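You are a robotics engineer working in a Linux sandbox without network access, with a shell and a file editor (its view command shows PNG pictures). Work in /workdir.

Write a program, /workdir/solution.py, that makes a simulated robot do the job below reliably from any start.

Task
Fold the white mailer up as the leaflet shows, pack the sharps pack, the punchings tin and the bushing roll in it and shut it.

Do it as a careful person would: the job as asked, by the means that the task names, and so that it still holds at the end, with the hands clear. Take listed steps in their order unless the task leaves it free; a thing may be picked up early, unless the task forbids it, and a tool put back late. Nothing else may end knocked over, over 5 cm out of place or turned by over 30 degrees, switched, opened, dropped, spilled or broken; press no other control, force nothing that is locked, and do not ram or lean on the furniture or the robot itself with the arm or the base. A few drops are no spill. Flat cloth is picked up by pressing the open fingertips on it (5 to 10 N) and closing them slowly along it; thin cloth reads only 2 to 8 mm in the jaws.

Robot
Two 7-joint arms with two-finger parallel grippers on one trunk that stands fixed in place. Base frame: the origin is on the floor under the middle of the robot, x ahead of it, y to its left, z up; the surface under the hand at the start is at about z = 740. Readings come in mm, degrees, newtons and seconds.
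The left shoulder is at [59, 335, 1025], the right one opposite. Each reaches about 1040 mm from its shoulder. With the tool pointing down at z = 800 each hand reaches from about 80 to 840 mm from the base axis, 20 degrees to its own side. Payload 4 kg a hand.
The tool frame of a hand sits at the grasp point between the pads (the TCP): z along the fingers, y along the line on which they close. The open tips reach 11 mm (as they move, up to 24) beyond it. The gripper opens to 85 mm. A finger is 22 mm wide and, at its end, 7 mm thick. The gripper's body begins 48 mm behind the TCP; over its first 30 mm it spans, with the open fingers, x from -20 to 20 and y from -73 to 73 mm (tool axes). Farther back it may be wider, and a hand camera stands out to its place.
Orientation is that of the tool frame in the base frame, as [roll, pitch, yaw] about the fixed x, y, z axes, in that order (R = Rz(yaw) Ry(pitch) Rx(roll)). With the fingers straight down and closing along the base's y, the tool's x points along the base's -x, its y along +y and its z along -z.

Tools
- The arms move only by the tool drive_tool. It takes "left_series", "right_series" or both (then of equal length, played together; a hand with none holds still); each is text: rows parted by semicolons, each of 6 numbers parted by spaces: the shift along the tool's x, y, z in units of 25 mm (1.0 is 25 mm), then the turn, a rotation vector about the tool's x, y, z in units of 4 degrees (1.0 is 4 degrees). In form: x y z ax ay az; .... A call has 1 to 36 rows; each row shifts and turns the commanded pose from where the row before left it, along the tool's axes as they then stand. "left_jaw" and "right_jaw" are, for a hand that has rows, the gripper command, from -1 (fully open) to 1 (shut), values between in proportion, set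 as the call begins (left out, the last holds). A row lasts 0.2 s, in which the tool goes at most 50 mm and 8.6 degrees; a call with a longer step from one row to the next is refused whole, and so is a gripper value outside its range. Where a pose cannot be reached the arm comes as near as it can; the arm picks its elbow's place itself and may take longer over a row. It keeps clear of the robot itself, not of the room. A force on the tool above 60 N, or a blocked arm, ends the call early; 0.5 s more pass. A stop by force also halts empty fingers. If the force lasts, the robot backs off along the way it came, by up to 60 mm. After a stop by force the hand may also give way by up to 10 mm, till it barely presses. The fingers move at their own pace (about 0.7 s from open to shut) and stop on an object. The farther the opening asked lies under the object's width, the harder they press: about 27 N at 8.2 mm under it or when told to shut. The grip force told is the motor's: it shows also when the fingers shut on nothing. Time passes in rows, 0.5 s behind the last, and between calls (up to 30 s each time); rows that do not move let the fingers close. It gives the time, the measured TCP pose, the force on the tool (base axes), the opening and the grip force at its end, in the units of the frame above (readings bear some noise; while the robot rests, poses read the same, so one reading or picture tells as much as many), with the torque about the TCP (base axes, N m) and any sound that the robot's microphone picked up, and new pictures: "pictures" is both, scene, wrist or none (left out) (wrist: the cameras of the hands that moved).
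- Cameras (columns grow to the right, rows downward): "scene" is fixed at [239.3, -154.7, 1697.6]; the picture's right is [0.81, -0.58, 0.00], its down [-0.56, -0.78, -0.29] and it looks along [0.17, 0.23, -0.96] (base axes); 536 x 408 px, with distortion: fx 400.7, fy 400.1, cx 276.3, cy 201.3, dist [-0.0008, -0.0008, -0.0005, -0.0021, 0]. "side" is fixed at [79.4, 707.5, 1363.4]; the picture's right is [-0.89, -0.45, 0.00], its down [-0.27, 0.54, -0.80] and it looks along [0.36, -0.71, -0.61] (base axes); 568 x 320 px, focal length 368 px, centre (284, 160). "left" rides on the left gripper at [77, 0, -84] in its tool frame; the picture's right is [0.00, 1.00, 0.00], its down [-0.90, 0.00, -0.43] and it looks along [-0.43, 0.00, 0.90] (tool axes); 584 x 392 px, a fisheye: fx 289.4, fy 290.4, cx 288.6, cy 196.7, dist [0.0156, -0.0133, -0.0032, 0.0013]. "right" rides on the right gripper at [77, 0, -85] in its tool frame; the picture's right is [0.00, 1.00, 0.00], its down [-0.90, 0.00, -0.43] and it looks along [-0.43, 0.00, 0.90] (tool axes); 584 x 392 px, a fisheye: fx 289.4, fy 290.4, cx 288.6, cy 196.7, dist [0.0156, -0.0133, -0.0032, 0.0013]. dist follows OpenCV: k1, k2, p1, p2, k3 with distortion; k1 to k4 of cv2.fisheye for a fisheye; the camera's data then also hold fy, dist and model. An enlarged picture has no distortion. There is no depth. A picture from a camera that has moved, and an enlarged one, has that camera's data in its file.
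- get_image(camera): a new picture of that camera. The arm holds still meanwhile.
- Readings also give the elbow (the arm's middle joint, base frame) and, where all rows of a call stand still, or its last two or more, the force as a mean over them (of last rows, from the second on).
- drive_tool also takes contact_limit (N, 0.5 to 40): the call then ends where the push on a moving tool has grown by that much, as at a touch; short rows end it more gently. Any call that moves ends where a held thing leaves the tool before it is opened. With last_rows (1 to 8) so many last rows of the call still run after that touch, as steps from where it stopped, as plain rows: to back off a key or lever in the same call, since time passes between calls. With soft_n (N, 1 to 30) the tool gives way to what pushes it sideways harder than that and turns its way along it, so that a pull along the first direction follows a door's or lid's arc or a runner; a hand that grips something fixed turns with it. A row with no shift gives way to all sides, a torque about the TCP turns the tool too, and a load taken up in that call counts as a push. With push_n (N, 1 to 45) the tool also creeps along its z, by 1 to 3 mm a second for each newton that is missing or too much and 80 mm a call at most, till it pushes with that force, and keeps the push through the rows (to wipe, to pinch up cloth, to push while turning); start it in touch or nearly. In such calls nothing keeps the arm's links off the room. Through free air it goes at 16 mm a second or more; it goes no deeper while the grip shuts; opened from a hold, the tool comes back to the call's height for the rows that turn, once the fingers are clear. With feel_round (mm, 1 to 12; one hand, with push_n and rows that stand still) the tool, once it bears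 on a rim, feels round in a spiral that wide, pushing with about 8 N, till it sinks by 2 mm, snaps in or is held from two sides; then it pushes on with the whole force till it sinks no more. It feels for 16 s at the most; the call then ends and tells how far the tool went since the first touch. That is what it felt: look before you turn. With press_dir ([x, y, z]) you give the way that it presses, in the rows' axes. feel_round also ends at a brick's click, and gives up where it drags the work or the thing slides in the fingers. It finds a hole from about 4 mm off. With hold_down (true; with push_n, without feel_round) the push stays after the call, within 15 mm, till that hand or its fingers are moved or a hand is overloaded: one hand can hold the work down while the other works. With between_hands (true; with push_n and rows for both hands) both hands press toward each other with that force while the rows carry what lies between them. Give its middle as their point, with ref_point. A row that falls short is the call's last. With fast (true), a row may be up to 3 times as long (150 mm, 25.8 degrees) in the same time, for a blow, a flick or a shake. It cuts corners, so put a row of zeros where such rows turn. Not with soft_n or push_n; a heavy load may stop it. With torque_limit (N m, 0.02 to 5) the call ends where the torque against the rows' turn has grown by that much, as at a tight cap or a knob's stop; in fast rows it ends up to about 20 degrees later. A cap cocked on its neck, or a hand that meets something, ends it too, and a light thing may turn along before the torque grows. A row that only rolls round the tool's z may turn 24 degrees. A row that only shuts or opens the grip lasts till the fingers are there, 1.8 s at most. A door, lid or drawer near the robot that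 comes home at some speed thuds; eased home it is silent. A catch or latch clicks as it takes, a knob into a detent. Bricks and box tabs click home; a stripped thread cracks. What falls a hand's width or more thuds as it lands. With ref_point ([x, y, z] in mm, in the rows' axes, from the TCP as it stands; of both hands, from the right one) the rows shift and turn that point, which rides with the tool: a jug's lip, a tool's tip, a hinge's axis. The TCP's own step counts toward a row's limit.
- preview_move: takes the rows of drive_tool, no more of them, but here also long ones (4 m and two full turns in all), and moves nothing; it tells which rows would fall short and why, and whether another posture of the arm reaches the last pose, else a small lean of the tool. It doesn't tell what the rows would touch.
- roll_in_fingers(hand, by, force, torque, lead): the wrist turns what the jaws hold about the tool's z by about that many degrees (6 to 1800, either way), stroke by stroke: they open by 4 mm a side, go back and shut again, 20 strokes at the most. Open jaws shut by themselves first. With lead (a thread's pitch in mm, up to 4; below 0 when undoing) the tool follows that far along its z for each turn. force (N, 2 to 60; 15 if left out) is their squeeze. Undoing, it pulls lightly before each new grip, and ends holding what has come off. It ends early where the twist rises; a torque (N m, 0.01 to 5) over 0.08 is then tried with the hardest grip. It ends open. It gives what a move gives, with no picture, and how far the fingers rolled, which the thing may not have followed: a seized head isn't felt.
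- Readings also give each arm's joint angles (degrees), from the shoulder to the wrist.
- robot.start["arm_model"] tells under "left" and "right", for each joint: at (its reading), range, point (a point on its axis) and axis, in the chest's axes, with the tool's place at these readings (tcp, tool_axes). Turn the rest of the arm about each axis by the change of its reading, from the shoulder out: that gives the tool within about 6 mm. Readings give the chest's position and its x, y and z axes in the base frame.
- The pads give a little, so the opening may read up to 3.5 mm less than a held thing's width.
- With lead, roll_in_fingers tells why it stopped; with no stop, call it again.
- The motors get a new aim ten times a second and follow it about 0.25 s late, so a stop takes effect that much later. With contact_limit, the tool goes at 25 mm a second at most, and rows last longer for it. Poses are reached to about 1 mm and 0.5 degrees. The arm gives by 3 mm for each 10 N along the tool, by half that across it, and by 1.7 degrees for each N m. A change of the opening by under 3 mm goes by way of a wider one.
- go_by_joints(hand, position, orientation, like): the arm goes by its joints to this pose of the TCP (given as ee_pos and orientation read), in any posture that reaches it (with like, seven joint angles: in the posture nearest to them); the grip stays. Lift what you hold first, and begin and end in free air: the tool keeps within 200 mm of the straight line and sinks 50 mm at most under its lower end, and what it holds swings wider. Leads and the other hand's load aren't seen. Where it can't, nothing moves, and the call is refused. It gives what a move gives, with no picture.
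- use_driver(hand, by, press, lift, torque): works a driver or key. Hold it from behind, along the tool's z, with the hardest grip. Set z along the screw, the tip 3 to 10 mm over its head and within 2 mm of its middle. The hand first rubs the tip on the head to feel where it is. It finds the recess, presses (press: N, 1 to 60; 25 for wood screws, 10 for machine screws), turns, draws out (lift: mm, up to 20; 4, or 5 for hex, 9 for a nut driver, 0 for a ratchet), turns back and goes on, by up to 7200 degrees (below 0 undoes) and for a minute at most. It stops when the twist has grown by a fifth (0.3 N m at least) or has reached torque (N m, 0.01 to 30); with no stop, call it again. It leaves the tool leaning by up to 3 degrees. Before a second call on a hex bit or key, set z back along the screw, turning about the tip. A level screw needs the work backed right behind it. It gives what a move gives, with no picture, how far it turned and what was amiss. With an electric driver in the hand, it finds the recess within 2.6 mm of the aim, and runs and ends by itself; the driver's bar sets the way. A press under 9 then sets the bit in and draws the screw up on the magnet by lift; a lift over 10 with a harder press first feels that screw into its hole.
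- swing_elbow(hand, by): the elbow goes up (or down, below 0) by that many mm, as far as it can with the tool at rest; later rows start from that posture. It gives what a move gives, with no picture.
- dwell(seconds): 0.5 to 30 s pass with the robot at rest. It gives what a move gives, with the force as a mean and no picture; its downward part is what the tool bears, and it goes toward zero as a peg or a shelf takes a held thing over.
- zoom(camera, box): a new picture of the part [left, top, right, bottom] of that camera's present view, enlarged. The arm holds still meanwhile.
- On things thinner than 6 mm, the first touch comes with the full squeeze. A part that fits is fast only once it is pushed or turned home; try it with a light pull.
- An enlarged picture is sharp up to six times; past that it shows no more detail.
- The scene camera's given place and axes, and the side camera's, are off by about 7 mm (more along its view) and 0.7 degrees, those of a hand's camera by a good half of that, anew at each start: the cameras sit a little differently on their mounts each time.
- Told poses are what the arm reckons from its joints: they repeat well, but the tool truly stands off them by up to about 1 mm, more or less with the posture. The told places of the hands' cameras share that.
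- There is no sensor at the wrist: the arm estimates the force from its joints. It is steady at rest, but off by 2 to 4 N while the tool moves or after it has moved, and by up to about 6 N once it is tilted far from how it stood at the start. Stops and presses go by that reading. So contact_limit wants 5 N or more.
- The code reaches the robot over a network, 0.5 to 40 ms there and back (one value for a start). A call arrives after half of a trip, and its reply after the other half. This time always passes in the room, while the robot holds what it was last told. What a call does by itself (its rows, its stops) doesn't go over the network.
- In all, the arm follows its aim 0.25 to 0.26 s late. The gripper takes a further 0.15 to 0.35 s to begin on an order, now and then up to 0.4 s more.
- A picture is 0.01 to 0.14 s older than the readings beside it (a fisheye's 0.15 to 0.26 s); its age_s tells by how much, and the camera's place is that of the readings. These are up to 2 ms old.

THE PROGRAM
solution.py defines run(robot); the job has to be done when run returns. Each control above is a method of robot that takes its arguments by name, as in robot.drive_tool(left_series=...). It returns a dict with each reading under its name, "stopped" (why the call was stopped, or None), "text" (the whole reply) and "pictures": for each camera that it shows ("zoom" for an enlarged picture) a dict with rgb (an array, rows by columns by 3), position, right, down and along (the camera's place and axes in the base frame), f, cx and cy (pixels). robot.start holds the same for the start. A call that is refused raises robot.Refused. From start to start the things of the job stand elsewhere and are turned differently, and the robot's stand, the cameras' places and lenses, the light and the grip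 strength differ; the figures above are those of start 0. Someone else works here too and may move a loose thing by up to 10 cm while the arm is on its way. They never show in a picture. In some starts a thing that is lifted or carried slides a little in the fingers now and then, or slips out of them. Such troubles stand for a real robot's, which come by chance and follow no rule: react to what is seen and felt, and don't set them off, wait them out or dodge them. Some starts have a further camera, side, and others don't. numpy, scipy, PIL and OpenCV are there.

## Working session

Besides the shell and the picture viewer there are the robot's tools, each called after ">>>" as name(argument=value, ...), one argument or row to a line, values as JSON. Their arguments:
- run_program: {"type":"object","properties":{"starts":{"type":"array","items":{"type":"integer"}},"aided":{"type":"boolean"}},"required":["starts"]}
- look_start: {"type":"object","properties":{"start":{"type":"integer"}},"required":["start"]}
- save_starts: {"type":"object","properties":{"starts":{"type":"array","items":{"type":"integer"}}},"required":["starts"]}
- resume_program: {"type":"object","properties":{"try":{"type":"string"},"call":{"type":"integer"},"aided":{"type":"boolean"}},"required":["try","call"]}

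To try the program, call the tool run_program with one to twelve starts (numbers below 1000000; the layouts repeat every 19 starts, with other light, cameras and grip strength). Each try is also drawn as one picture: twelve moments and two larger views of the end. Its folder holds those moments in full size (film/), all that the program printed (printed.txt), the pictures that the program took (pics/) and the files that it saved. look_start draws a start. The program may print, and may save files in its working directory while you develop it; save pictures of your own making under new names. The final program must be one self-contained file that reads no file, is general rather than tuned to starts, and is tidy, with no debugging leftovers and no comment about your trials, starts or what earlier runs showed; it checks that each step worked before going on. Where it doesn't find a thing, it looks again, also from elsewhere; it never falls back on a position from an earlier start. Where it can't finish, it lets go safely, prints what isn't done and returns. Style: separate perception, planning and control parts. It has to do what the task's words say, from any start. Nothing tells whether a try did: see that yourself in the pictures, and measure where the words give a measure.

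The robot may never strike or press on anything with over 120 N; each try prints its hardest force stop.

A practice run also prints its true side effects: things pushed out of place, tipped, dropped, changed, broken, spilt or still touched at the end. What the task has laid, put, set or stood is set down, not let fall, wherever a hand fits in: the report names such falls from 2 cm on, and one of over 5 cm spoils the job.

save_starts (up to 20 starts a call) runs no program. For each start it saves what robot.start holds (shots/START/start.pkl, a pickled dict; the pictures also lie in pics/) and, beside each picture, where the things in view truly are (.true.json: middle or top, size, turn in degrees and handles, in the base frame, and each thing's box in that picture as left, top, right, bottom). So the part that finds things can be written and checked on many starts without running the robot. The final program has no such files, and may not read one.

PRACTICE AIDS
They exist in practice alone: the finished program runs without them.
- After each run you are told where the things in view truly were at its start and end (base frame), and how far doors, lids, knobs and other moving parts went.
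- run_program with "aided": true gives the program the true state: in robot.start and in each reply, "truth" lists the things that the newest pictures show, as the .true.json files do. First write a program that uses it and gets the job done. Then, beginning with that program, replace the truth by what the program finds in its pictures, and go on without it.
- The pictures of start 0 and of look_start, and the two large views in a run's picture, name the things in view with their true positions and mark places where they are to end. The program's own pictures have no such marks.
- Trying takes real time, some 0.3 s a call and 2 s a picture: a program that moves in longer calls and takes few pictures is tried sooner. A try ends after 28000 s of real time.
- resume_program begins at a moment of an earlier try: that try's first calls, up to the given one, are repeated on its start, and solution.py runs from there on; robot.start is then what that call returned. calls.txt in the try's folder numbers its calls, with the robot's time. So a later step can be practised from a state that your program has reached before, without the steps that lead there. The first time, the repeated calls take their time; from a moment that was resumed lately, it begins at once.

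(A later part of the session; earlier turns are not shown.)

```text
truly, parts that move: white mailer back wall turns from 90 (shut) to 0 (open) degrees: -0 at the start, -0 to 158.7 on the way, 90.6 at the end; white mailer right back ear turns from 90 (shut) to 0 (open) degrees: 0 at the start, -71.1 to 155.4 on the way, 89.5 at the end; white mailer lid turns from 90 (shut) to 0 (open) degrees: -0 at the start, -66.9 to 90.5 on the way, 90.5 at the end; white mailer right lid wing turns from 90 (shut) to 0 (open) degrees: 0 at the start, -0.5 to 162.5 on the way, 93.4 at the end; white mailer right outer wall turns from 90 (shut) to 0 (open) degrees: -0 at the start, -0 to 90.4 on the way, 89.5 at the end; white mailer left back ear turns from 90 (shut) to 0 (open) degrees: 0 at the start, -39.2 to 157.3 on the way, 89.5 at the end; white mailer left lid wing turns from 90 (shut) to 0 (open) degrees: 0 at the start, 0 to 163.9 on the way, 94.9 at the end; white mailer right wall top turns from 90 (shut) to 0 (open) degrees: 0 at the start, -1.3 to 99.8 on the way, 86.2 at the end
The mailer is folded, packed and shut.

start 574: the program ran to its end; ended at 847 s after 579 calls; force stops 0; side effects: none; picture: runs/066_start574/film.png
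truly, at the start (base frame, mm): white mailer middle [319.0, 162.0, 741.0], turned -64.0 degrees; sharps pack middle [500.0, -91.0, 748.0], turned -3.0 degrees; white mailer inside top [323.0, 164.0, 743.0], turned -64.0 degrees; punchings tin middle [576.0, 47.0, 749.0], turned -41.0 degrees; bushing roll middle [611.0, -81.0, 748.0], turned -70.0 degrees; small cleaner bottle middle [487.0, -450.0, 786.0], turned -90.0 degrees; care kit case middle [417.0, -245.0, 754.0], turned -90.0 degrees; polish bottle middle [497.0, -540.0, 791.0], turned -90.0 degrees; humidity gauge middle [347.0, -450.0, 755.0], turned -90.0 degrees; white mailer lid middle [476.0, 239.0, 741.0], turned to -0.0 degrees (shut 90.0, open 0.0); white mailer left lid wing middle [431.0, 333.0, 741.0], turned to 0.0 degrees (shut 90.0, open 0.0); oil bottle middle [392.0, -535.0, 780.0], turned -90.0 degrees; white mailer tuck flap middle [550.0, 276.0, 741.0], turned to -0.0 degrees (shut 90.0, open 0.0); white mailer back wall middle [398.0, 201.0, 741.0], turned to -0.0 degrees (shut 90.0, open 0.0); white mailer left back ear middle [346.0, 305.0, 741.0], turned to 0.0 degrees (shut 90.0, open 0.0); white mailer right lid wing middle [523.0, 147.0, 741.0], turned to 0.0 degrees (shut 90.0, open 0.0)
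truly, at the end (base frame, mm): white mailer middle [374.0, 146.0, 741.0], turned -89.0 degrees; sharps pack middle [405.0, 147.0, 751.0], turned -89.0 degrees; white mailer inside top [378.0, 146.0, 743.0], turned -89.0 degrees; punchings tin middle [356.0, 191.0, 752.0], turned -44.0 degrees; bushing roll middle [357.0, 124.0, 751.0], turned -38.0 degrees; white mailer left wall top middle [372.0, 236.0, 799.0], turned to 92.6 degrees (shut 90.0, open 0.0); white mailer right wall top middle [376.0, 56.0, 799.0], turned to 93.3 degrees (shut 90.0, open 0.0); white mailer left outer wall middle [372.0, 240.0, 771.0], turned to 89.5 degrees (shut 90.0, open 0.0); white mailer left front ear middle [338.0, 236.0, 770.0], turned to 89.5 degrees (shut 90.0, open 0.0); white mailer right front ear middle [342.0, 55.0, 770.0], turned to 89.5 degrees (shut 90.0, open 0.0); white mailer right outer wall middle [376.0, 53.0, 771.0], turned to 89.5 degrees (shut 90.0, open 0.0); white mailer left inner wall middle [372.0, 233.0, 771.0], turned to 86.7 degrees (shut 90.0, open 0.0); white mailer left lid wing middle [373.0, 227.0, 778.0], turned to 93.4 degrees (shut 90.0, open 0.0); white mailer right inner wall middle [376.0, 60.0, 771.0], turned to 86.0 degrees (shut 90.0, open 0.0); white mailer right lid wing middle [376.0, 66.0, 778.0], turned to 95.6 degrees (shut 90.0, open 0.0); white mailer left back ear middle [405.0, 237.0, 769.0], turned to 89.5 degrees (shut 90.0, open 0.0)
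truly, parts that move: white mailer lid turns from 90 (shut) to 0 (open) degrees: -0 at the start, -61 to 90.7 on the way, 90.7 at the end; white mailer left lid wing turns from 90 (shut) to 0 (open) degrees: 0 at the start, 0 to 160.6 on the way, 93.4 at the end; white mailer tuck flap turns from 90 (shut) to 0 (open) degrees: -0 at the start, -0 to 103.9 on the way, 88.5 at the end; white mailer back wall turns from 90 (shut) to 0 (open) degrees: -0 at the start, -0 to 154.3 on the way, 89.5 at the end; white mailer left back ear turns from 90 (shut) to 0 (open) degrees: 0 at the start, -29.3 to 155.8 on the way, 89.5 at the end; white mailer right lid wing turns from 90 (shut) to 0 (open) degrees: 0 at the start, -0.2 to 164.1 on the way, 95.6 at the end; white mailer left outer wall turns from 90 (shut) to 0 (open) degrees: -0 at the start, -0 to 90.4 on the way, 89.5 at the end; white mailer right inner wall turns from 90 (shut) to 0 (open) degrees: 0 at the start, 0 to 109.5 on the way, 86 at the end
The mailer is folded, packed and shut.

start 575: the program ran to its end; ended at 843 s after 582 calls; force stops 0; side effects: none; picture: runs/066_start575/film.png
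truly, at the start (base frame, mm): white mailer middle [504.0, 156.0, 741.0], turned -55.0 degrees; sharps pack middle [691.0, -172.0, 748.0], turned -70.0 degrees; white mailer inside top [508.0, 159.0, 743.0], turned -55.0 degrees; punchings tin middle [474.0, -176.0, 749.0], turned -30.0 degrees; bushing roll middle [379.0, -196.0, 748.0], turned 123.0 degrees; care kit case middle [517.0, -345.0, 754.0], turned -90.0 degrees; white mailer back wall middle [577.0, 207.0, 741.0], turned to -0.0 degrees (shut 90.0, open 0.0); white mailer left outer wall middle [434.0, 257.0, 741.0], turned to -0.0 degrees (shut 90.0, open 0.0); white mailer left back ear middle [509.0, 301.0, 741.0], turned to 0.0 degrees (shut 90.0, open 0.0); white mailer left wall top middle [416.0, 284.0, 741.0], turned to 0.0 degrees (shut 90.0, open 0.0); white mailer front wall middle [432.0, 106.0, 741.0], turned to 0.0 degrees (shut 90.0, open 0.0); white mailer left front ear middle [367.0, 202.0, 741.0], turned to -0.0 degrees (shut 90.0, open 0.0); white mailer left inner wall middle [398.0, 310.0, 741.0], turned to 0.0 degrees (shut 90.0, open 0.0); white mailer right front ear middle [499.0, 12.0, 741.0], turned to -0.0 degrees (shut 90.0, open 0.0); white mailer lid middle [648.0, 256.0, 741.0], turned to -0.0 degrees (shut 90.0, open 0.0); white mailer left lid wing middle [590.0, 342.0, 741.0], turned to 0.0 degrees (shut 90.0, open 0.0)
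truly, at the end (base frame, mm): white mailer middle [424.0, 101.0, 741.0], turned -90.0 degrees; sharps pack middle [453.0, 100.0, 751.0], turned -90.0 degrees; white mailer inside top [428.0, 101.0, 743.0], turned -90.0 degrees; punchings tin middle [408.0, 150.0, 752.0], turned -15.0 degrees; bushing roll middle [406.0, 80.0, 751.0], turned -176.0 degrees; white mailer right wall top middle [423.0, 11.0, 799.0], turned to 92.5 degrees (shut 90.0, open 0.0); white mailer left wall top middle [424.0, 192.0, 799.0], turned to 90.8 degrees (shut 90.0, open 0.0); white mailer right outer wall middle [423.0, 8.0, 771.0], turned to 89.5 degrees (shut 90.0, open 0.0); white mailer right front ear middle [389.0, 12.0, 770.0], turned to 89.5 degrees (shut 90.0, open 0.0); white mailer left front ear middle [391.0, 192.0, 770.0], turned to 89.5 degrees (shut 90.0, open 0.0); white mailer left outer wall middle [424.0, 195.0, 771.0], turned to 89.5 degrees (shut 90.0, open 0.0); white mailer right inner wall middle [423.0, 15.0, 771.0], turned to 86.8 degrees (shut 90.0, open 0.0); white mailer right lid wing middle [423.0, 21.0, 777.0], turned to 95.2 degrees (shut 90.0, open 0.0); white mailer left inner wall middle [424.0, 188.0, 771.0], turned to 88.5 degrees (shut 90.0, open 0.0); white mailer left lid wing middle [424.0, 182.0, 777.0], turned to 93.7 degrees (shut 90.0, open 0.0); white mailer right back ear middle [455.0, 11.0, 769.0], turned to 89.5 degrees (shut 90.0, open 0.0)
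truly, parts that move: white mailer back wall turns from 90 (shut) to 0 (open) degrees: -0 at the start, -0 to 158 on the way, 90.7 at the end; white mailer left outer wall turns from 90 (shut) to 0 (open) degrees: -0 at the start, -0 to 90.4 on the way, 89.5 at the end; white mailer left back ear turns from 90 (shut) to 0 (open) degrees: 0 at the start, -37.8 to 155.7 on the way, 89.5 at the end; white mailer left wall top turns from 90 (shut) to 0 (open) degrees: 0 at the start, -2 to 99.3 on the way, 90.8 at the end; white mailer front wall turns from 90 (shut) to 0 (open) degrees: 0 at the start, 0 to 150.4 on the way, 88.7 at the end; white mailer left front ear turns from 90 (shut) to 0 (open) degrees: -0 at the start, -42.5 to 156 on the way, 89.5 at the end; white mailer left inner wall turns from 90 (shut) to 0 (open) degrees: 0 at the start, 0 to 110.1 on the way, 88.5 at the end; white mailer right front ear turns from 90 (shut) to 0 (open) degrees: -0 at the start, -42.5 to 157.9 on the way, 89.5 at the end
The mailer is folded, packed and shut.

start 576: the program ran to its end; ended at 896 s after 616 calls; force stops 0; side effects: none; picture: runs/066_start576/film.png
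truly, at the start (base frame, mm): white mailer middle [445.0, 15.0, 741.0], turned -83.0 degrees; sharps pack middle [455.0, -265.0, 748.0], turned -119.0 degrees; white mailer inside top [449.0, 15.0, 743.0], turned -83.0 degrees; punchings tin middle [337.0, -214.0, 749.0], turned -16.0 degrees; bushing roll middle [562.0, -224.0, 748.0], turned 79.0 degrees; care kit case middle [517.0, -445.0, 754.0], turned -90.0 degrees; white mailer back wall middle [533.0, 25.0, 741.0], turned to -0.0 degrees (shut 90.0, open 0.0); white mailer lid middle [619.0, 35.0, 741.0], turned to -0.0 degrees (shut 90.0, open 0.0); white mailer left back ear middle [518.0, 140.0, 741.0], turned to 0.0 degrees (shut 90.0, open 0.0); white mailer left lid wing middle [608.0, 137.0, 741.0], turned to 0.0 degrees (shut 90.0, open 0.0); white mailer left outer wall middle [431.0, 136.0, 741.0], turned to -0.0 degrees (shut 90.0, open 0.0); white mailer right inner wall middle [467.0, -171.0, 741.0], turned to 0.0 degrees (shut 90.0, open 0.0); white mailer right back ear middle [545.0, -91.0, 741.0], turned to 0.0 degrees (shut 90.0, open 0.0); small cleaner bottle middle [587.0, -650.0, 786.0], turned -90.0 degrees; white mailer right lid wing middle [632.0, -68.0, 741.0], turned to 0.0 degrees (shut 90.0, open 0.0); humidity gauge middle [447.0, -650.0, 755.0], turned -90.0 degrees
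truly, at the end (base frame, mm): white mailer middle [425.0, 50.0, 741.0], turned -87.0 degrees; sharps pack middle [454.0, 51.0, 751.0], turned -87.0 degrees; white mailer inside top [429.0, 50.0, 743.0], turned -87.0 degrees; punchings tin middle [407.0, 93.0, 752.0], turned -6.0 degrees; bushing roll middle [410.0, 27.0, 751.0], turned 103.0 degrees; white mailer right wall top middle [430.0, -40.0, 800.0], turned to 88.6 degrees (shut 90.0, open 0.0); white mailer left wall top middle [421.0, 140.0, 800.0], turned to 90.3 degrees (shut 90.0, open 0.0); white mailer right front ear middle [397.0, -42.0, 769.0], turned to 89.5 degrees (shut 90.0, open 0.0); white mailer right outer wall middle [430.0, -43.0, 771.0], turned to 89.5 degrees (shut 90.0, open 0.0); white mailer left outer wall middle [421.0, 143.0, 771.0], turned to 89.5 degrees (shut 90.0, open 0.0); white mailer left front ear middle [388.0, 138.0, 769.0], turned to 89.5 degrees (shut 90.0, open 0.0); white mailer right inner wall middle [429.0, -36.0, 771.0], turned to 90.7 degrees (shut 90.0, open 0.0); white mailer right lid wing middle [431.0, -30.0, 777.0], turned to 94.1 degrees (shut 90.0, open 0.0); white mailer left inner wall middle [421.0, 136.0, 771.0], turned to 89.0 degrees (shut 90.0, open 0.0); white mailer left lid wing middle [423.0, 130.0, 777.0], turned to 95.4 degrees (shut 90.0, open 0.0); white mailer left back ear middle [454.0, 142.0, 770.0], turned to 89.5 degrees (shut 90.0, open 0.0)
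truly, parts that move: white mailer back wall turns from 90 (shut) to 0 (open) degrees: -0 at the start, -0 to 155.6 on the way, 89.1 at the end; white mailer lid turns from 90 (shut) to 0 (open) degrees: -0 at the start, -62.2 to 92.4 on the way, 92.4 at the end; white mailer left back ear turns from 90 (shut) to 0 (open) degrees: 0 at the start, -32.4 to 156.2 on the way, 89.5 at the end; white mailer left lid wing turns from 90 (shut) to 0 (open) degrees: 0 at the start, 0 to 164.7 on the way, 95.4 at the end; white mailer left outer wall turns from 90 (shut) to 0 (open) degrees: -0 at the start, -0 to 90.5 on the way, 89.5 at the end; white mailer right inner wall turns from 90 (shut) to 0 (open) degrees: 0 at the start, 0 to 109 on the way, 90.7 at the end; white mailer right back ear turns from 90 (shut) to 0 (open) degrees: 0 at the start, -60.9 to 159.4 on the way, 89.5 at the end; white mailer right lid wing turns from 90 (shut) to 0 (open) degrees: 0 at the start, 0 to 161.8 on the way, 94.1 at the end
Could not fold up the front wall: its edge slipped off the finger
Could not fold up the front wall: its edge slipped off the finger
Could not pack the sharps pack: it slipped out of the fingers
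The mailer is folded, packed and shut.

start 578: the program ran to its end; ended at 806 s after 560 calls; force stops 0; side effects: none; picture: runs/066_start578/film.png
truly, at the start (base frame, mm): white mailer middle [361.0, 107.0, 741.0], turned -103.0 degrees; sharps pack middle [584.0, -198.0, 748.0], turned 155.0 degrees; white mailer inside top [364.0, 106.0, 743.0], turned -103.0 degrees; punchings tin middle [461.0, -175.0, 749.0], turned 123.0 degrees; bushing roll middle [331.0, -191.0, 748.0], turned 127.0 degrees; care kit case middle [467.0, -395.0, 754.0], turned -90.0 degrees; white mailer back wall middle [446.0, 87.0, 741.0], turned to -0.0 degrees (shut 90.0, open 0.0); white mailer left back ear middle [471.0, 200.0, 741.0], turned to 0.0 degrees (shut 90.0, open 0.0); white mailer lid middle [530.0, 67.0, 741.0], turned to -0.0 degrees (shut 90.0, open 0.0); white mailer left outer wall middle [388.0, 226.0, 741.0], turned to -0.0 degrees (shut 90.0, open 0.0); white mailer left lid wing middle [555.0, 168.0, 741.0], turned to 0.0 degrees (shut 90.0, open 0.0); white mailer left wall top middle [396.0, 258.0, 741.0], turned to 0.0 degrees (shut 90.0, open 0.0); white mailer right lid wing middle [508.0, -34.0, 741.0], turned to 0.0 degrees (shut 90.0, open 0.0); white mailer right back ear middle [419.0, -26.0, 741.0], turned to 0.0 degrees (shut 90.0, open 0.0); white mailer left inner wall middle [403.0, 289.0, 741.0], turned to 0.0 degrees (shut 90.0, open 0.0); white mailer front wall middle [275.0, 127.0, 741.0], turned to 0.0 degrees (shut 90.0, open 0.0)
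truly, at the end (base frame, mm): white mailer middle [400.0, 99.0, 741.0], turned -90.0 degrees; sharps pack middle [431.0, 97.0, 751.0], turned 90.0 degrees; white mailer inside top [404.0, 99.0, 743.0], turned -90.0 degrees; punchings tin middle [384.0, 147.0, 752.0], turned 135.0 degrees; bushing roll middle [384.0, 77.0, 751.0], turned 135.0 degrees; white mailer right wall top middle [400.0, 8.0, 799.0], turned to 92.5 degrees (shut 90.0, open 0.0); white mailer left wall top middle [400.0, 189.0, 799.0], turned to 91.3 degrees (shut 90.0, open 0.0); white mailer right front ear middle [366.0, 9.0, 770.0], turned to 89.5 degrees (shut 90.0, open 0.0); white mailer right outer wall middle [400.0, 5.0, 771.0], turned to 89.5 degrees (shut 90.0, open 0.0); white mailer right inner wall middle [400.0, 12.0, 771.0], turned to 86.8 degrees (shut 90.0, open 0.0); white mailer left outer wall middle [400.0, 192.0, 771.0], turned to 89.5 degrees (shut 90.0, open 0.0); white mailer left front ear middle [366.0, 189.0, 770.0], turned to 89.6 degrees (shut 90.0, open 0.0); white mailer right lid wing middle [399.0, 18.0, 777.0], turned to 93.4 degrees (shut 90.0, open 0.0); white mailer left inner wall middle [400.0, 185.0, 771.0], turned to 88.0 degrees (shut 90.0, open 0.0); white mailer left lid wing middle [400.0, 180.0, 777.0], turned to 92.9 degrees (shut 90.0, open 0.0); white mailer right back ear middle [432.0, 8.0, 769.0], turned to 89.5 degrees (shut 90.0, open 0.0)
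truly, parts that move: white mailer back wall turns from 90 (shut) to 0 (open) degrees: -0 at the start, -0 to 158.6 on the way, 91.3 at the end; white mailer left back ear turns from 90 (shut) to 0 (open) degrees: 0 at the start, -70.7 to 157.8 on the way, 89.5 at the end; white mailer lid turns from 90 (shut) to 0 (open) degrees: -0 at the start, -66.2 to 90.3 on the way, 90.2 at the end; white mailer left outer wall turns from 90 (shut) to 0 (open) degrees: -0 at the start, -0 to 90.5 on the way, 89.5 at the end; white mailer left lid wing turns from 90 (shut) to 0 (open) degrees: 0 at the start, 0 to 160.1 on the way, 92.9 at the end; white mailer left wall top turns from 90 (shut) to 0 (open) degrees: 0 at the start, -1.6 to 99.7 on the way, 91.3 at the end; white mailer right lid wing turns from 90 (shut) to 0 (open) degrees: 0 at the start, -0.3 to 160.6 on the way, 93.4 at the end; white mailer right back ear turns from 90 (shut) to 0 (open) degrees: 0 at the start, -70.7 to 157.2 on the way, 89.5 at the end
The mailer is folded, packed and shut.

start 580: the program ran to its end; ended at 818 s after 549 calls; force stops 0; side effects: none; picture: runs/066_start580/film.png
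truly, at the start (base frame, mm): white mailer middle [482.0, 26.0, 741.0], turned -81.0 degrees; sharps pack middle [668.0, -240.0, 748.0], turned -158.0 degrees; white mailer inside top [486.0, 27.0, 743.0], turned -81.0 degrees; punchings tin middle [369.0, -191.0, 749.0], turned 174.0 degrees; bushing roll middle [652.0, -148.0, 748.0], turned 136.0 degrees; white mailer left outer wall middle [464.0, 147.0, 741.0], turned to -0.0 degrees (shut 90.0, open 0.0); white mailer left front ear middle [379.0, 128.0, 741.0], turned to -0.0 degrees (shut 90.0, open 0.0); white mailer front wall middle [396.0, 13.0, 741.0], turned to 0.0 degrees (shut 90.0, open 0.0); white mailer left wall top middle [459.0, 179.0, 741.0], turned to 0.0 degrees (shut 90.0, open 0.0); white mailer left back ear middle [550.0, 154.0, 741.0], turned to 0.0 degrees (shut 90.0, open 0.0); white mailer back wall middle [570.0, 40.0, 741.0], turned to -0.0 degrees (shut 90.0, open 0.0); white mailer left inner wall middle [454.0, 211.0, 741.0], turned to 0.0 degrees (shut 90.0, open 0.0); care kit case middle [517.0, -395.0, 754.0], turned -90.0 degrees; white mailer right outer wall middle [501.0, -95.0, 741.0], turned to -0.0 degrees (shut 90.0, open 0.0); white mailer right front ear middle [415.0, -102.0, 741.0], turned to -0.0 degrees (shut 90.0, open 0.0); white mailer left lid wing middle [640.0, 155.0, 741.0], turned to 0.0 degrees (shut 90.0, open 0.0)
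truly, at the end (base frame, mm): white mailer middle [426.0, 100.0, 741.0], turned -90.0 degrees; sharps pack middle [457.0, 99.0, 751.0], turned -90.0 degrees; white mailer inside top [430.0, 100.0, 743.0], turned -90.0 degrees; punchings tin middle [411.0, 150.0, 752.0], turned -176.0 degrees; bushing roll middle [409.0, 77.0, 751.0], turned 153.0 degrees; white mailer right wall top middle [426.0, 10.0, 799.0], turned to 92.6 degrees (shut 90.0, open 0.0); white mailer left wall top middle [426.0, 190.0, 799.0], turned to 93.0 degrees (shut 90.0, open 0.0); white mailer right outer wall middle [425.0, 7.0, 771.0], turned to 89.5 degrees (shut 90.0, open 0.0); white mailer right front ear middle [392.0, 10.0, 770.0], turned to 89.5 degrees (shut 90.0, open 0.0); white mailer left front ear middle [393.0, 190.0, 770.0], turned to 89.5 degrees (shut 90.0, open 0.0); white mailer left outer wall middle [426.0, 194.0, 771.0], turned to 89.5 degrees (shut 90.0, open 0.0); white mailer right inner wall middle [426.0, 14.0, 771.0], turned to 86.7 degrees (shut 90.0, open 0.0); white mailer right lid wing middle [427.0, 20.0, 776.0], turned to 93.9 degrees (shut 90.0, open 0.0); white mailer left inner wall middle [426.0, 186.0, 771.0], turned to 86.3 degrees (shut 90.0, open 0.0); white mailer left lid wing middle [428.0, 180.0, 776.0], turned to 95.2 degrees (shut 90.0, open 0.0); white mailer right back ear middle [459.0, 10.0, 770.0], turned to 89.5 degrees (shut 90.0, open 0.0)
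truly, parts that move: white mailer left outer wall turns from 90 (shut) to 0 (open) degrees: -0 at the start, -0 to 90.5 on the way, 89.5 at the end; white mailer left front ear turns from 90 (shut) to 0 (open) degrees: -0 at the start, -42.4 to 156.1 on the way, 89.5 at the end; white mailer front wall turns from 90 (shut) to 0 (open) degrees: 0 at the start, 0 to 150.3 on the way, 88.8 at the end; white mailer left wall top turns from 90 (shut) to 0 (open) degrees: 0 at the start, -1 to 99.6 on the way, 93 at the end; white mailer left back ear turns from 90 (shut) to 0 (open) degrees: 0 at the start, -37.3 to 156.6 on the way, 89.5 at the end; white mailer back wall turns from 90 (shut) to 0 (open) degrees: -0 at the start, -0 to 157.8 on the way, 89.3 at the end; white mailer left inner wall turns from 90 (shut) to 0 (open) degrees: 0 at the start, 0 to 110.2 on the way, 86.3 at the end; white mailer right outer wall turns from 90 (shut) to 0 (open) degrees: -0 at the start, -0 to 90.5 on the way, 89.5 at the end
The mailer is folded, packed and shut.

start 581: the program ran to its end; ended at 812 s after 545 calls; force stops 0; side effects: none; picture: runs/066_start581/film.png
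truly, at the start (base frame, mm): white mailer middle [402.0, 73.0, 741.0], turned -73.0 degrees; sharps pack middle [559.0, -151.0, 748.0], turned -101.0 degrees; white mailer inside top [405.0, 74.0, 743.0], turned -73.0 degrees; punchings tin middle [357.0, -168.0, 749.0], turned -164.0 degrees; bushing roll middle [642.0, -177.0, 748.0], turned -127.0 degrees; white mailer left lid wing middle [539.0, 224.0, 741.0], turned to 0.0 degrees (shut 90.0, open 0.0); white mailer left back ear middle [450.0, 210.0, 741.0], turned to 0.0 degrees (shut 90.0, open 0.0); white mailer lid middle [568.0, 125.0, 741.0], turned to -0.0 degrees (shut 90.0, open 0.0); white mailer back wall middle [486.0, 99.0, 741.0], turned to -0.0 degrees (shut 90.0, open 0.0); white mailer right inner wall middle [457.0, -105.0, 741.0], turned to 0.0 degrees (shut 90.0, open 0.0); white mailer tuck flap middle [647.0, 149.0, 741.0], turned to -0.0 degrees (shut 90.0, open 0.0); care kit case middle [467.0, -345.0, 754.0], turned -90.0 degrees; white mailer left outer wall middle [365.0, 190.0, 741.0], turned to -0.0 degrees (shut 90.0, open 0.0); white mailer right wall top middle [447.0, -75.0, 741.0], turned to 0.0 degrees (shut 90.0, open 0.0); white mailer left wall top middle [356.0, 221.0, 741.0], turned to 0.0 degrees (shut 90.0, open 0.0); white mailer right lid wing middle [600.0, 26.0, 741.0], turned to 0.0 degrees (shut 90.0, open 0.0)
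truly, at the end (base frame, mm): white mailer middle [405.0, 109.0, 741.0], turned -90.0 degrees; sharps pack middle [439.0, 109.0, 751.0], turned -90.0 degrees; white mailer inside top [409.0, 109.0, 743.0], turned -90.0 degrees; punchings tin middle [388.0, 155.0, 752.0], turned -156.0 degrees; bushing roll middle [388.0, 86.0, 751.0], turned -107.0 degrees; white mailer right wall top middle [405.0, 19.0, 800.0], turned to 89.6 degrees (shut 90.0, open 0.0); white mailer left wall top middle [406.0, 199.0, 799.0], turned to 90.9 degrees (shut 90.0, open 0.0); white mailer right outer wall middle [405.0, 15.0, 771.0], turned to 89.5 degrees (shut 90.0, open 0.0); white mailer right front ear middle [372.0, 19.0, 770.0], turned to 89.5 degrees (shut 90.0, open 0.0); white mailer left outer wall middle [406.0, 203.0, 771.0], turned to 89.5 degrees (shut 90.0, open 0.0); white mailer left front ear middle [372.0, 199.0, 770.0], turned to 89.5 degrees (shut 90.0, open 0.0); white mailer right inner wall middle [405.0, 23.0, 771.0], turned to 89.7 degrees (shut 90.0, open 0.0); white mailer right lid wing middle [407.0, 29.0, 777.0], turned to 96.6 degrees (shut 90.0, open 0.0); white mailer left inner wall middle [406.0, 195.0, 771.0], turned to 88.4 degrees (shut 90.0, open 0.0); white mailer left lid wing middle [407.0, 189.0, 777.0], turned to 95.6 degrees (shut 90.0, open 0.0); white mailer right back ear middle [439.0, 19.0, 770.0], turned to 89.5 degrees (shut 90.0, open 0.0)
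truly, parts that move: white mailer left lid wing turns from 90 (shut) to 0 (open) degrees: 0 at the start, 0 to 164.3 on the way, 95.6 at the end; white mailer left back ear turns from 90 (shut) to 0 (open) degrees: 0 at the start, -39.5 to 155.6 on the way, 89.5 at the end; white mailer lid turns from 90 (shut) to 0 (open) degrees: -0 at the start, -66.1 to 91.7 on the way, 91.7 at the end; white mailer back wall turns from 90 (shut) to 0 (open) degrees: -0 at the start, -0 to 158.8 on the way, 89.1 at the end; white mailer right inner wall turns from 90 (shut) to 0 (open) degrees: 0 at the start, 0 to 109.7 on the way, 89.7 at the end; white mailer tuck flap turns from 90 (shut) to 0 (open) degrees: -0 at the start, -0 to 101.5 on the way, 87.6 at the end; white mailer left outer wall turns from 90 (shut) to 0 (open) degrees: -0 at the start, -0 to 90.4 on the way, 89.5 at the end; white mailer right wall top turns from 90 (shut) to 0 (open) degrees: 0 at the start, -1.8 to 99.8 on the way, 89.6 at the end
The mailer is folded, packed and shut.

start 583: the program ran to its end; ended at 820 s after 568 calls; force stops 0; side effects: none; picture: runs/066_start583/film.png
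truly, at the start (base frame, mm): white mailer middle [357.0, 107.0, 741.0], turned -68.0 degrees; sharps pack middle [684.0, -154.0, 748.0], turned 5.0 degrees; white mailer inside top [361.0, 109.0, 743.0], turned -68.0 degrees; punchings tin middle [594.0, 7.0, 749.0], turned 41.0 degrees; bushing roll middle [368.0, -157.0, 748.0], turned -112.0 degrees; white mailer lid middle [519.0, 172.0, 741.0], turned to -0.0 degrees (shut 90.0, open 0.0); white mailer back wall middle [439.0, 140.0, 741.0], turned to -0.0 degrees (shut 90.0, open 0.0); white mailer tuck flap middle [596.0, 203.0, 741.0], turned to -0.0 degrees (shut 90.0, open 0.0); white mailer left lid wing middle [482.0, 269.0, 741.0], turned to 0.0 degrees (shut 90.0, open 0.0); care kit case middle [467.0, -345.0, 754.0], turned -90.0 degrees; white mailer right lid wing middle [559.0, 77.0, 741.0], turned to 0.0 degrees (shut 90.0, open 0.0); white mailer left back ear middle [395.0, 247.0, 741.0], turned to 0.0 degrees (shut 90.0, open 0.0); white mailer right inner wall middle [427.0, -66.0, 741.0], turned to 0.0 degrees (shut 90.0, open 0.0); white mailer right back ear middle [481.0, 32.0, 741.0], turned to 0.0 degrees (shut 90.0, open 0.0); white mailer right wall top middle [415.0, -36.0, 741.0], turned to 0.0 degrees (shut 90.0, open 0.0); white mailer left outer wall middle [312.0, 221.0, 741.0], turned to -0.0 degrees (shut 90.0, open 0.0)
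truly, at the end (base frame, mm): white mailer middle [402.0, 113.0, 741.0], turned -89.0 degrees; sharps pack middle [436.0, 111.0, 751.0], turned 91.0 degrees; white mailer inside top [406.0, 113.0, 743.0], turned -89.0 degrees; punchings tin middle [386.0, 159.0, 752.0], turned 46.0 degrees; white mailer right wall top middle [404.0, 22.0, 799.0], turned to 92.8 degrees (shut 90.0, open 0.0); white mailer left wall top middle [401.0, 203.0, 799.0], turned to 92.9 degrees (shut 90.0, open 0.0); white mailer right front ear middle [370.0, 22.0, 770.0], turned to 89.5 degrees (shut 90.0, open 0.0); white mailer right outer wall middle [404.0, 19.0, 771.0], turned to 89.5 degrees (shut 90.0, open 0.0); white mailer left outer wall middle [401.0, 206.0, 771.0], turned to 89.5 degrees (shut 90.0, open 0.0); white mailer left front ear middle [367.0, 202.0, 770.0], turned to 89.5 degrees (shut 90.0, open 0.0); white mailer right inner wall middle [404.0, 26.0, 771.0], turned to 86.5 degrees (shut 90.0, open 0.0); white mailer right lid wing middle [406.0, 32.0, 777.0], turned to 94.7 degrees (shut 90.0, open 0.0); white mailer left inner wall middle [401.0, 199.0, 771.0], turned to 86.3 degrees (shut 90.0, open 0.0); white mailer left lid wing middle [403.0, 192.0, 777.0], turned to 95.8 degrees (shut 90.0, open 0.0); white mailer right back ear middle [438.0, 23.0, 770.0], turned to 89.5 degrees (shut 90.0, open 0.0); white mailer left back ear middle [434.0, 203.0, 770.0], turned to 89.5 degrees (shut 90.0, open 0.0)
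truly, parts that move: white mailer lid turns from 90 (shut) to 0 (open) degrees: -0 at the start, -65 to 92.7 on the way, 92.7 at the end; white mailer back wall turns from 90 (shut) to 0 (open) degrees: -0 at the start, -0 to 157.8 on the way, 88.4 at the end; white mailer tuck flap turns from 90 (shut) to 0 (open) degrees: -0 at the start, -0 to 103 on the way, 86.5 at the end; white mailer left lid wing turns from 90 (shut) to 0 (open) degrees: 0 at the start, -0.1 to 164.4 on the way, 95.8 at the end; white mailer right lid wing turns from 90 (shut) to 0 (open) degrees: 0 at the start, -0.2 to 164.4 on the way, 94.7 at the end; white mailer left back ear turns from 90 (shut) to 0 (open) degrees: 0 at the start, -37.4 to 157.5 on the way, 89.5 at the end; white mailer right inner wall turns from 90 (shut) to 0 (open) degrees: 0 at the start, 0 to 110 on the way, 86.5 at the end; white mailer right back ear turns from 90 (shut) to 0 (open) degrees: 0 at the start, -68.1 to 156.4 on the way, 89.5 at the end
The mailer is folded, packed and shut.

start 586: the program ran to its end; ended at 790 s after 550 calls; force stops 0; side effects: none; picture: runs/066_start586/film.png
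truly, at the start (base frame, mm): white mailer middle [417.0, 6.0, 741.0], turned -89.0 degrees; sharps pack middle [529.0, -246.0, 748.0], turned 19.0 degrees; white mailer inside top [421.0, 6.0, 743.0], turned -89.0 degrees; punchings tin middle [417.0, -279.0, 749.0], turned 54.0 degrees; bushing roll middle [653.0, -235.0, 748.0], turned 136.0 degrees; white mailer back wall middle [505.0, 7.0, 741.0], turned to -0.0 degrees (shut 90.0, open 0.0); white mailer left back ear middle [502.0, 123.0, 741.0], turned to 0.0 degrees (shut 90.0, open 0.0); white mailer left outer wall middle [415.0, 128.0, 741.0], turned to -0.0 degrees (shut 90.0, open 0.0); white mailer front wall middle [329.0, 4.0, 741.0], turned to 0.0 degrees (shut 90.0, open 0.0); white mailer lid middle [592.0, 9.0, 741.0], turned to -0.0 degrees (shut 90.0, open 0.0); white mailer left wall top middle [415.0, 161.0, 741.0], turned to 0.0 degrees (shut 90.0, open 0.0); white mailer right back ear middle [506.0, -109.0, 741.0], turned to 0.0 degrees (shut 90.0, open 0.0); white mailer right outer wall middle [419.0, -117.0, 741.0], turned to -0.0 degrees (shut 90.0, open 0.0); white mailer left lid wing middle [591.0, 112.0, 741.0], turned to 0.0 degrees (shut 90.0, open 0.0); white mailer left front ear middle [329.0, 120.0, 741.0], turned to -0.0 degrees (shut 90.0, open 0.0); white mailer left inner wall middle [414.0, 193.0, 741.0], turned to 0.0 degrees (shut 90.0, open 0.0)
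truly, at the end (base frame, mm): white mailer middle [417.0, 55.0, 741.0], turned -91.0 degrees; sharps pack middle [448.0, 52.0, 751.0], turned 90.0 degrees; white mailer inside top [421.0, 55.0, 743.0], turned -91.0 degrees; punchings tin middle [401.0, 102.0, 752.0], turned 79.0 degrees; bushing roll middle [400.0, 32.0, 751.0], turned 161.0 degrees; white mailer right wall top middle [416.0, -36.0, 800.0], turned to 89.9 degrees (shut 90.0, open 0.0); white mailer left wall top middle [418.0, 145.0, 799.0], turned to 92.8 degrees (shut 90.0, open 0.0); white mailer right outer wall middle [416.0, -39.0, 771.0], turned to 89.5 degrees (shut 90.0, open 0.0); white mailer right front ear middle [382.0, -35.0, 770.0], turned to 89.5 degrees (shut 90.0, open 0.0); white mailer left front ear middle [384.0, 145.0, 770.0], turned to 89.5 degrees (shut 90.0, open 0.0); white mailer left outer wall middle [418.0, 148.0, 771.0], turned to 89.5 degrees (shut 90.0, open 0.0); white mailer right inner wall middle [416.0, -32.0, 771.0], turned to 89.3 degrees (shut 90.0, open 0.0); white mailer right lid wing middle [419.0, -26.0, 777.0], turned to 93.7 degrees (shut 90.0, open 0.0); white mailer left inner wall middle [418.0, 141.0, 771.0], turned to 86.5 degrees (shut 90.0, open 0.0); white mailer left lid wing middle [421.0, 135.0, 777.0], turned to 93.6 degrees (shut 90.0, open 0.0); white mailer right back ear middle [450.0, -36.0, 770.0], turned to 89.5 degrees (shut 90.0, open 0.0)
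truly, parts that move: white mailer back wall turns from 90 (shut) to 0 (open) degrees: -0 at the start, -0 to 154.5 on the way, 87.5 at the end; white mailer left back ear turns from 90 (shut) to 0 (open) degrees: 0 at the start, -30 to 160 on the way, 89.5 at the end; white mailer left outer wall turns from 90 (shut) to 0 (open) degrees: -0 at the start, -0 to 90.5 on the way, 89.5 at the end; white mailer front wall turns from 90 (shut) to 0 (open) degrees: 0 at the start, 0 to 148.5 on the way, 87.4 at the end; white mailer lid turns from 90 (shut) to 0 (open) degrees: -0 at the start, -61.1 to 93.5 on the way, 93.4 at the end; white mailer left wall top turns from 90 (shut) to 0 (open) degrees: 0 at the start, -1.3 to 99.2 on the way, 92.8 at the end; white mailer right back ear turns from 90 (shut) to 0 (open) degrees: 0 at the start, -57.3 to 156.3 on the way, 89.5 at the end; white mailer right outer wall turns from 90 (shut) to 0 (open) degrees: -0 at the start, -0 to 90.4 on the way, 89.5 at the end
The mailer is folded, packed and shut.

start 587: the program ran to its end; ended at 822 s after 568 calls; force stops 0; side effects: none; picture: runs/066_start587/film.png
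truly, at the start (base frame, mm): white mailer middle [482.0, 139.0, 741.0], turned -60.0 degrees; sharps pack middle [680.0, -163.0, 748.0], turned 104.0 degrees; white mailer inside top [486.0, 141.0, 743.0], turned -60.0 degrees; punchings tin middle [467.0, -131.0, 749.0], turned 73.0 degrees; bushing roll middle [350.0, -57.0, 748.0], turned 17.0 degrees; white mailer back wall middle [559.0, 183.0, 741.0], turned to -0.0 degrees (shut 90.0, open 0.0); white mailer left back ear middle [500.0, 283.0, 741.0], turned to 0.0 degrees (shut 90.0, open 0.0); white mailer left outer wall middle [421.0, 246.0, 741.0], turned to -0.0 degrees (shut 90.0, open 0.0); white mailer lid middle [634.0, 226.0, 741.0], turned to -0.0 degrees (shut 90.0, open 0.0); white mailer front wall middle [406.0, 96.0, 741.0], turned to 0.0 degrees (shut 90.0, open 0.0); white mailer right back ear middle [615.0, 82.0, 741.0], turned to 0.0 degrees (shut 90.0, open 0.0); white mailer right outer wall middle [543.0, 33.0, 741.0], turned to -0.0 degrees (shut 90.0, open 0.0); white mailer left wall top middle [405.0, 274.0, 741.0], turned to 0.0 degrees (shut 90.0, open 0.0); white mailer left lid wing middle [583.0, 316.0, 741.0], turned to 0.0 degrees (shut 90.0, open 0.0); white mailer left front ear middle [349.0, 197.0, 741.0], turned to -0.0 degrees (shut 90.0, open 0.0); white mailer right lid wing middle [686.0, 137.0, 741.0], turned to 0.0 degrees (shut 90.0, open 0.0)
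truly, at the end (base frame, mm): white mailer middle [419.0, 153.0, 741.0], turned -90.0 degrees; sharps pack middle [451.0, 151.0, 751.0], turned 90.0 degrees; white mailer inside top [423.0, 153.0, 743.0], turned -90.0 degrees; punchings tin middle [402.0, 200.0, 752.0], turned 82.0 degrees; bushing roll middle [404.0, 130.0, 751.0], turned -2.0 degrees; white mailer right wall top middle [420.0, 63.0, 800.0], turned to 87.6 degrees (shut 90.0, open 0.0); white mailer left wall top middle [418.0, 243.0, 800.0], turned to 88.4 degrees (shut 90.0, open 0.0); white mailer right front ear middle [385.0, 63.0, 771.0], turned to 89.5 degrees (shut 90.0, open 0.0); white mailer right outer wall middle [420.0, 60.0, 771.0], turned to 89.5 degrees (shut 90.0, open 0.0); white mailer left outer wall middle [418.0, 247.0, 771.0], turned to 89.5 degrees (shut 90.0, open 0.0); white mailer left front ear middle [384.0, 243.0, 771.0], turned to 89.5 degrees (shut 90.0, open 0.0); white mailer right inner wall middle [420.0, 67.0, 771.0], turned to 91.7 degrees (shut 90.0, open 0.0); white mailer right lid wing middle [421.0, 73.0, 777.0], turned to 95.3 degrees (shut 90.0, open 0.0); white mailer left inner wall middle [418.0, 240.0, 771.0], turned to 90.9 degrees (shut 90.0, open 0.0); white mailer left lid wing middle [420.0, 234.0, 777.0], turned to 93.9 degrees (shut 90.0, open 0.0); white mailer right back ear middle [453.0, 63.0, 770.0], turned to 89.5 degrees (shut 90.0, open 0.0)
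truly, parts that move: white mailer back wall turns from 90 (shut) to 0 (open) degrees: -0 at the start, -0 to 154.5 on the way, 89 at the end; white mailer left back ear turns from 90 (shut) to 0 (open) degrees: 0 at the start, -29.9 to 156.4 on the way, 89.5 at the end; white mailer left outer wall turns from 90 (shut) to 0 (open) degrees: -0 at the start, -0 to 90.4 on the way, 89.5 at the end; white mailer lid turns from 90 (shut) to 0 (open) degrees: -0 at the start, -61 to 92.2 on the way, 92.1 at the end; white mailer front wall turns from 90 (shut) to 0 (open) degrees: 0 at the start, 0 to 147.4 on the way, 87.1 at the end; white mailer right back ear turns from 90 (shut) to 0 (open) degrees: 0 at the start, -57.3 to 157.6 on the way, 89.5 at the end; white mailer right outer wall turns from 90 (shut) to 0 (open) degrees: -0 at the start, -0 to 90.5 on the way, 89.5 at the end; white mailer left wall top turns from 90 (shut) to 0 (open) degrees: 0 at the start, -0.5 to 99.4 on the way, 88.4 at the end
The mailer is folded, packed and shut.
```

```bash
cd /workdir; cat > dev/ends.py <<'EOF'
import sys,glob,os,cv2,numpy as np
T=[]
for r in sorted(glob.glob(f'runs/{sys.argv[1]}_*')):
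    R=sorted(glob.glob(r+'/pics/*_right.png')); L=sorted(glob.glob(r+'/pics/*_left.png'))
    S=sorted(glob.glob(r+'/pics/*_scene.png')); n=int(os.path.basename(S[-1])[:3])
    t=np.hstack([cv2.imread(f)[0:180,a:a+210] for f,a in ((f'{r}/pics/{n+2:03d}_right.png',220),(R[-1],220),(L[-1],150))])
    cv2.putText(t,r[-3:],(2,175),0,.6,(0,255,255),2); T.append(t)
T+=[T[0]*0]*(len(T)%2)
cv2.imwrite(f'dev/ends_{sys.argv[1]}.png',np.vstack([np.hstack(T[i:i+2]) for i in range(0,len(T),2)]))
EOF
python dev/ends.py 066; sed -n 126,143p src/c_planning.py
```

```text
    # Front and back wall

    def edge_lift(self, hinge, outward, length, top, axes, ref, push):
        """A fingertip bears on a flat panel's edge and carries it up round the crease.
        Gives the way there, the stroke and the way off."""
        def at(radius, height):
            return self.pose(vec(*hinge, height) + radius * heading(outward), axes, ref)

        stroke = [at(length + 6, -0.5), at(length, -0.9), at(length - push, -1.8)]
        stroke += [at((length - push) * cos(a), (length - push / 3) * sin(a)) for a in range(4, top + 1, 4)]
        return [at(length + 7, 40), at(length + 7, 8)], stroke, [at(length + 5, length * sin(top) - 3)]

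    def front_lift(self, push):
        return self.edge_lift((25, -FLOOR_Y), -90, WALL, 64, tool(270), TIP - FINGER_X * EX, push)

    def wing_lift(self, push):
        return self.edge_lift((WING_X, 188), 0, WING, 76, tool(180), TIP + FINGER_X * EX, push)
```

View /workdir/dev/ends_066.png

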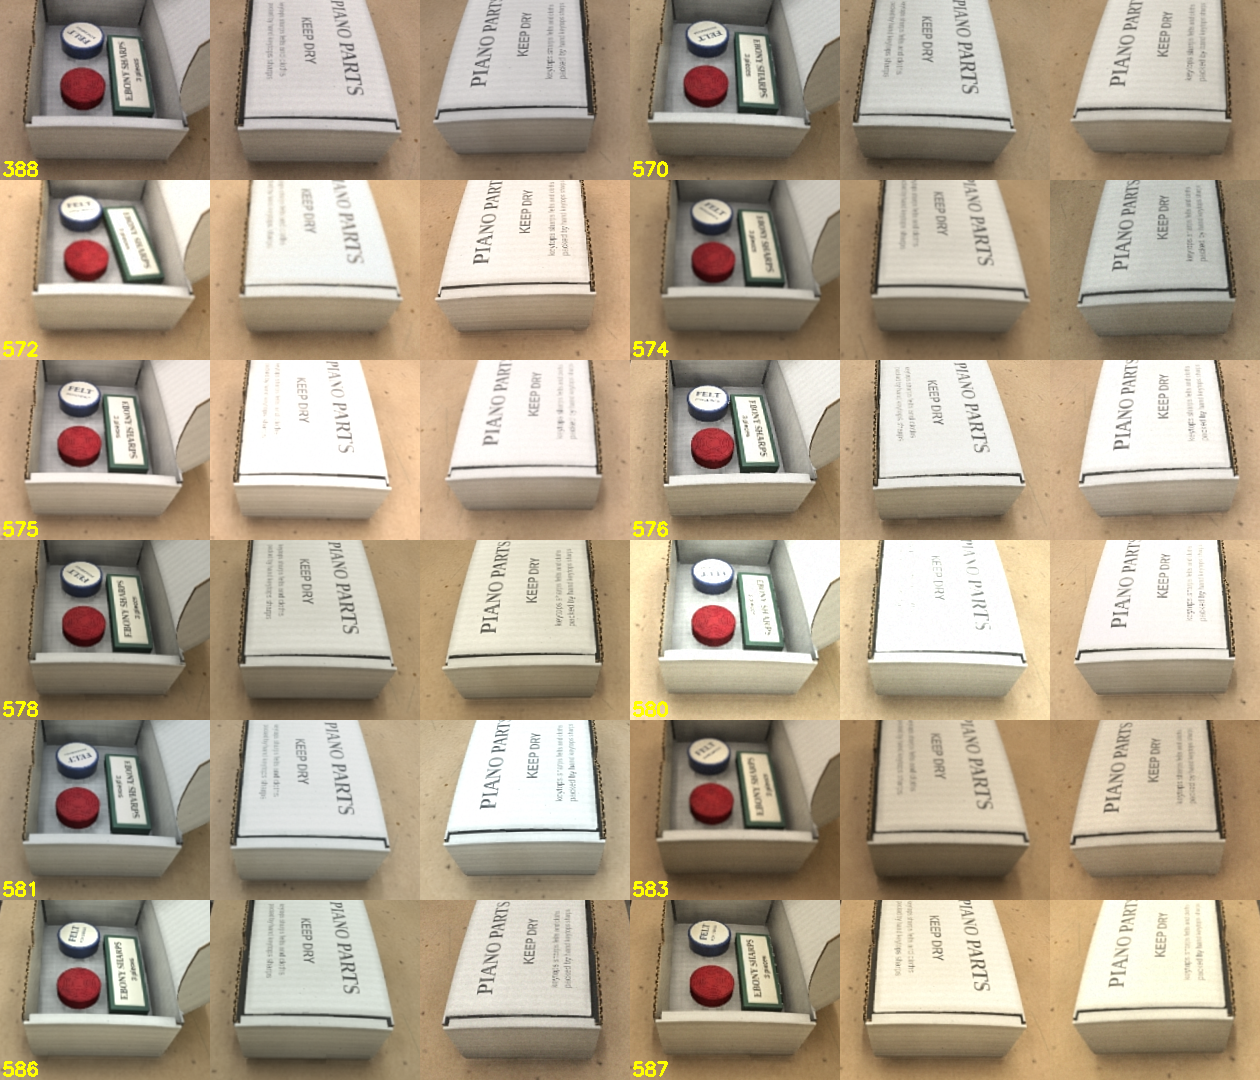

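```bash
cd /workdir; ls runs/066_start576/pics | grep png | awk -F_ '$1>40 && $1<135' | tr '\n' ' '; python - <<'EOF'
import glob,os,cv2,numpy as np
F=[f for f in sorted(glob.glob('runs/066_start576/pics/*_right.png')) if 55<int(os.path.basename(f)[:3])<135][:9]
T=[]
for f in F:
    t=cv2.resize(cv2.imread(f),None,fx=.72,fy=.72,interpolation=cv2.INTER_AREA); cv2.putText(t,os.path.basename(f)[:3],(2,20),0,.6,(0,255,255),2); T.append(t)
T+=[T[0]*0]*(-len(T)%3)
cv2.imwrite('dev/slip576.png',np.vstack([np.hstack(T[i:i+3]) for i in range(0,len(T),3)]))
EOF
for r in 060_start12 060_start31 057_start4 057_start7 057_start0 057_start13 057_start14; do echo $r; grep -A7 "== 2 " runs/$r/log.txt | grep fol | tr -s ' ' | sed -n 2,3p; done
```

```text
060_start12
 43 fol 0.95/396 [382.2 105.4 -90.7] e [ 1.2 -0.6 0.3]
 51 fol 0.97/139 [381. 107.3 -90.8] e [-0. 1.3 0.2]
060_start31
 43 fol 0.82/334 [380. 104.7 -90.3] e [-1. -0.3 -0.3]
 51 fol 1.00/142 [378.5 105. -90.3] e [-2.5 -0. -0.3]
057_start4
 56 fol 0.92/386 [377.3 154.3 -89.9] e [ 0.3 -0.7 0.1]
 65 fol 0.98/135 [376.6 154.6 -89.9] e [-0.4 -0.4 0.1]
057_start7
 43 fol 0.89/384 [402. 154.7 -89.5] e [ 1. -0.3 -0.5]
 51 fol 0.99/151 [399.4 155.2 -89.2] e [-1.6 0.2 -0.2]
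057_start0
 43 fol 0.97/379 [400.1 175.2 -91.1] e [ 0.1 0.2 -0.1]
 52 fol 0.99/139 [398.2 175.5 -91.3] e [-1.8 0.5 -0.3]
057_start13
 56 fol 0.94/406 [399.9 104.4 -88.9] e [-0.1 0.4 0.1]
 64 fol 0.97/143 [398.3 104. -89. ] e [-1.7 0. -0. ]
057_start14
 43 fol 0.98/413 [378. 155.2 -89.8] e [ 0. -0.8 0.2]
 52 fol 1.00/142 [377.5 155.3 -90. ] e [-0.5 -0.7 -0. ]
```

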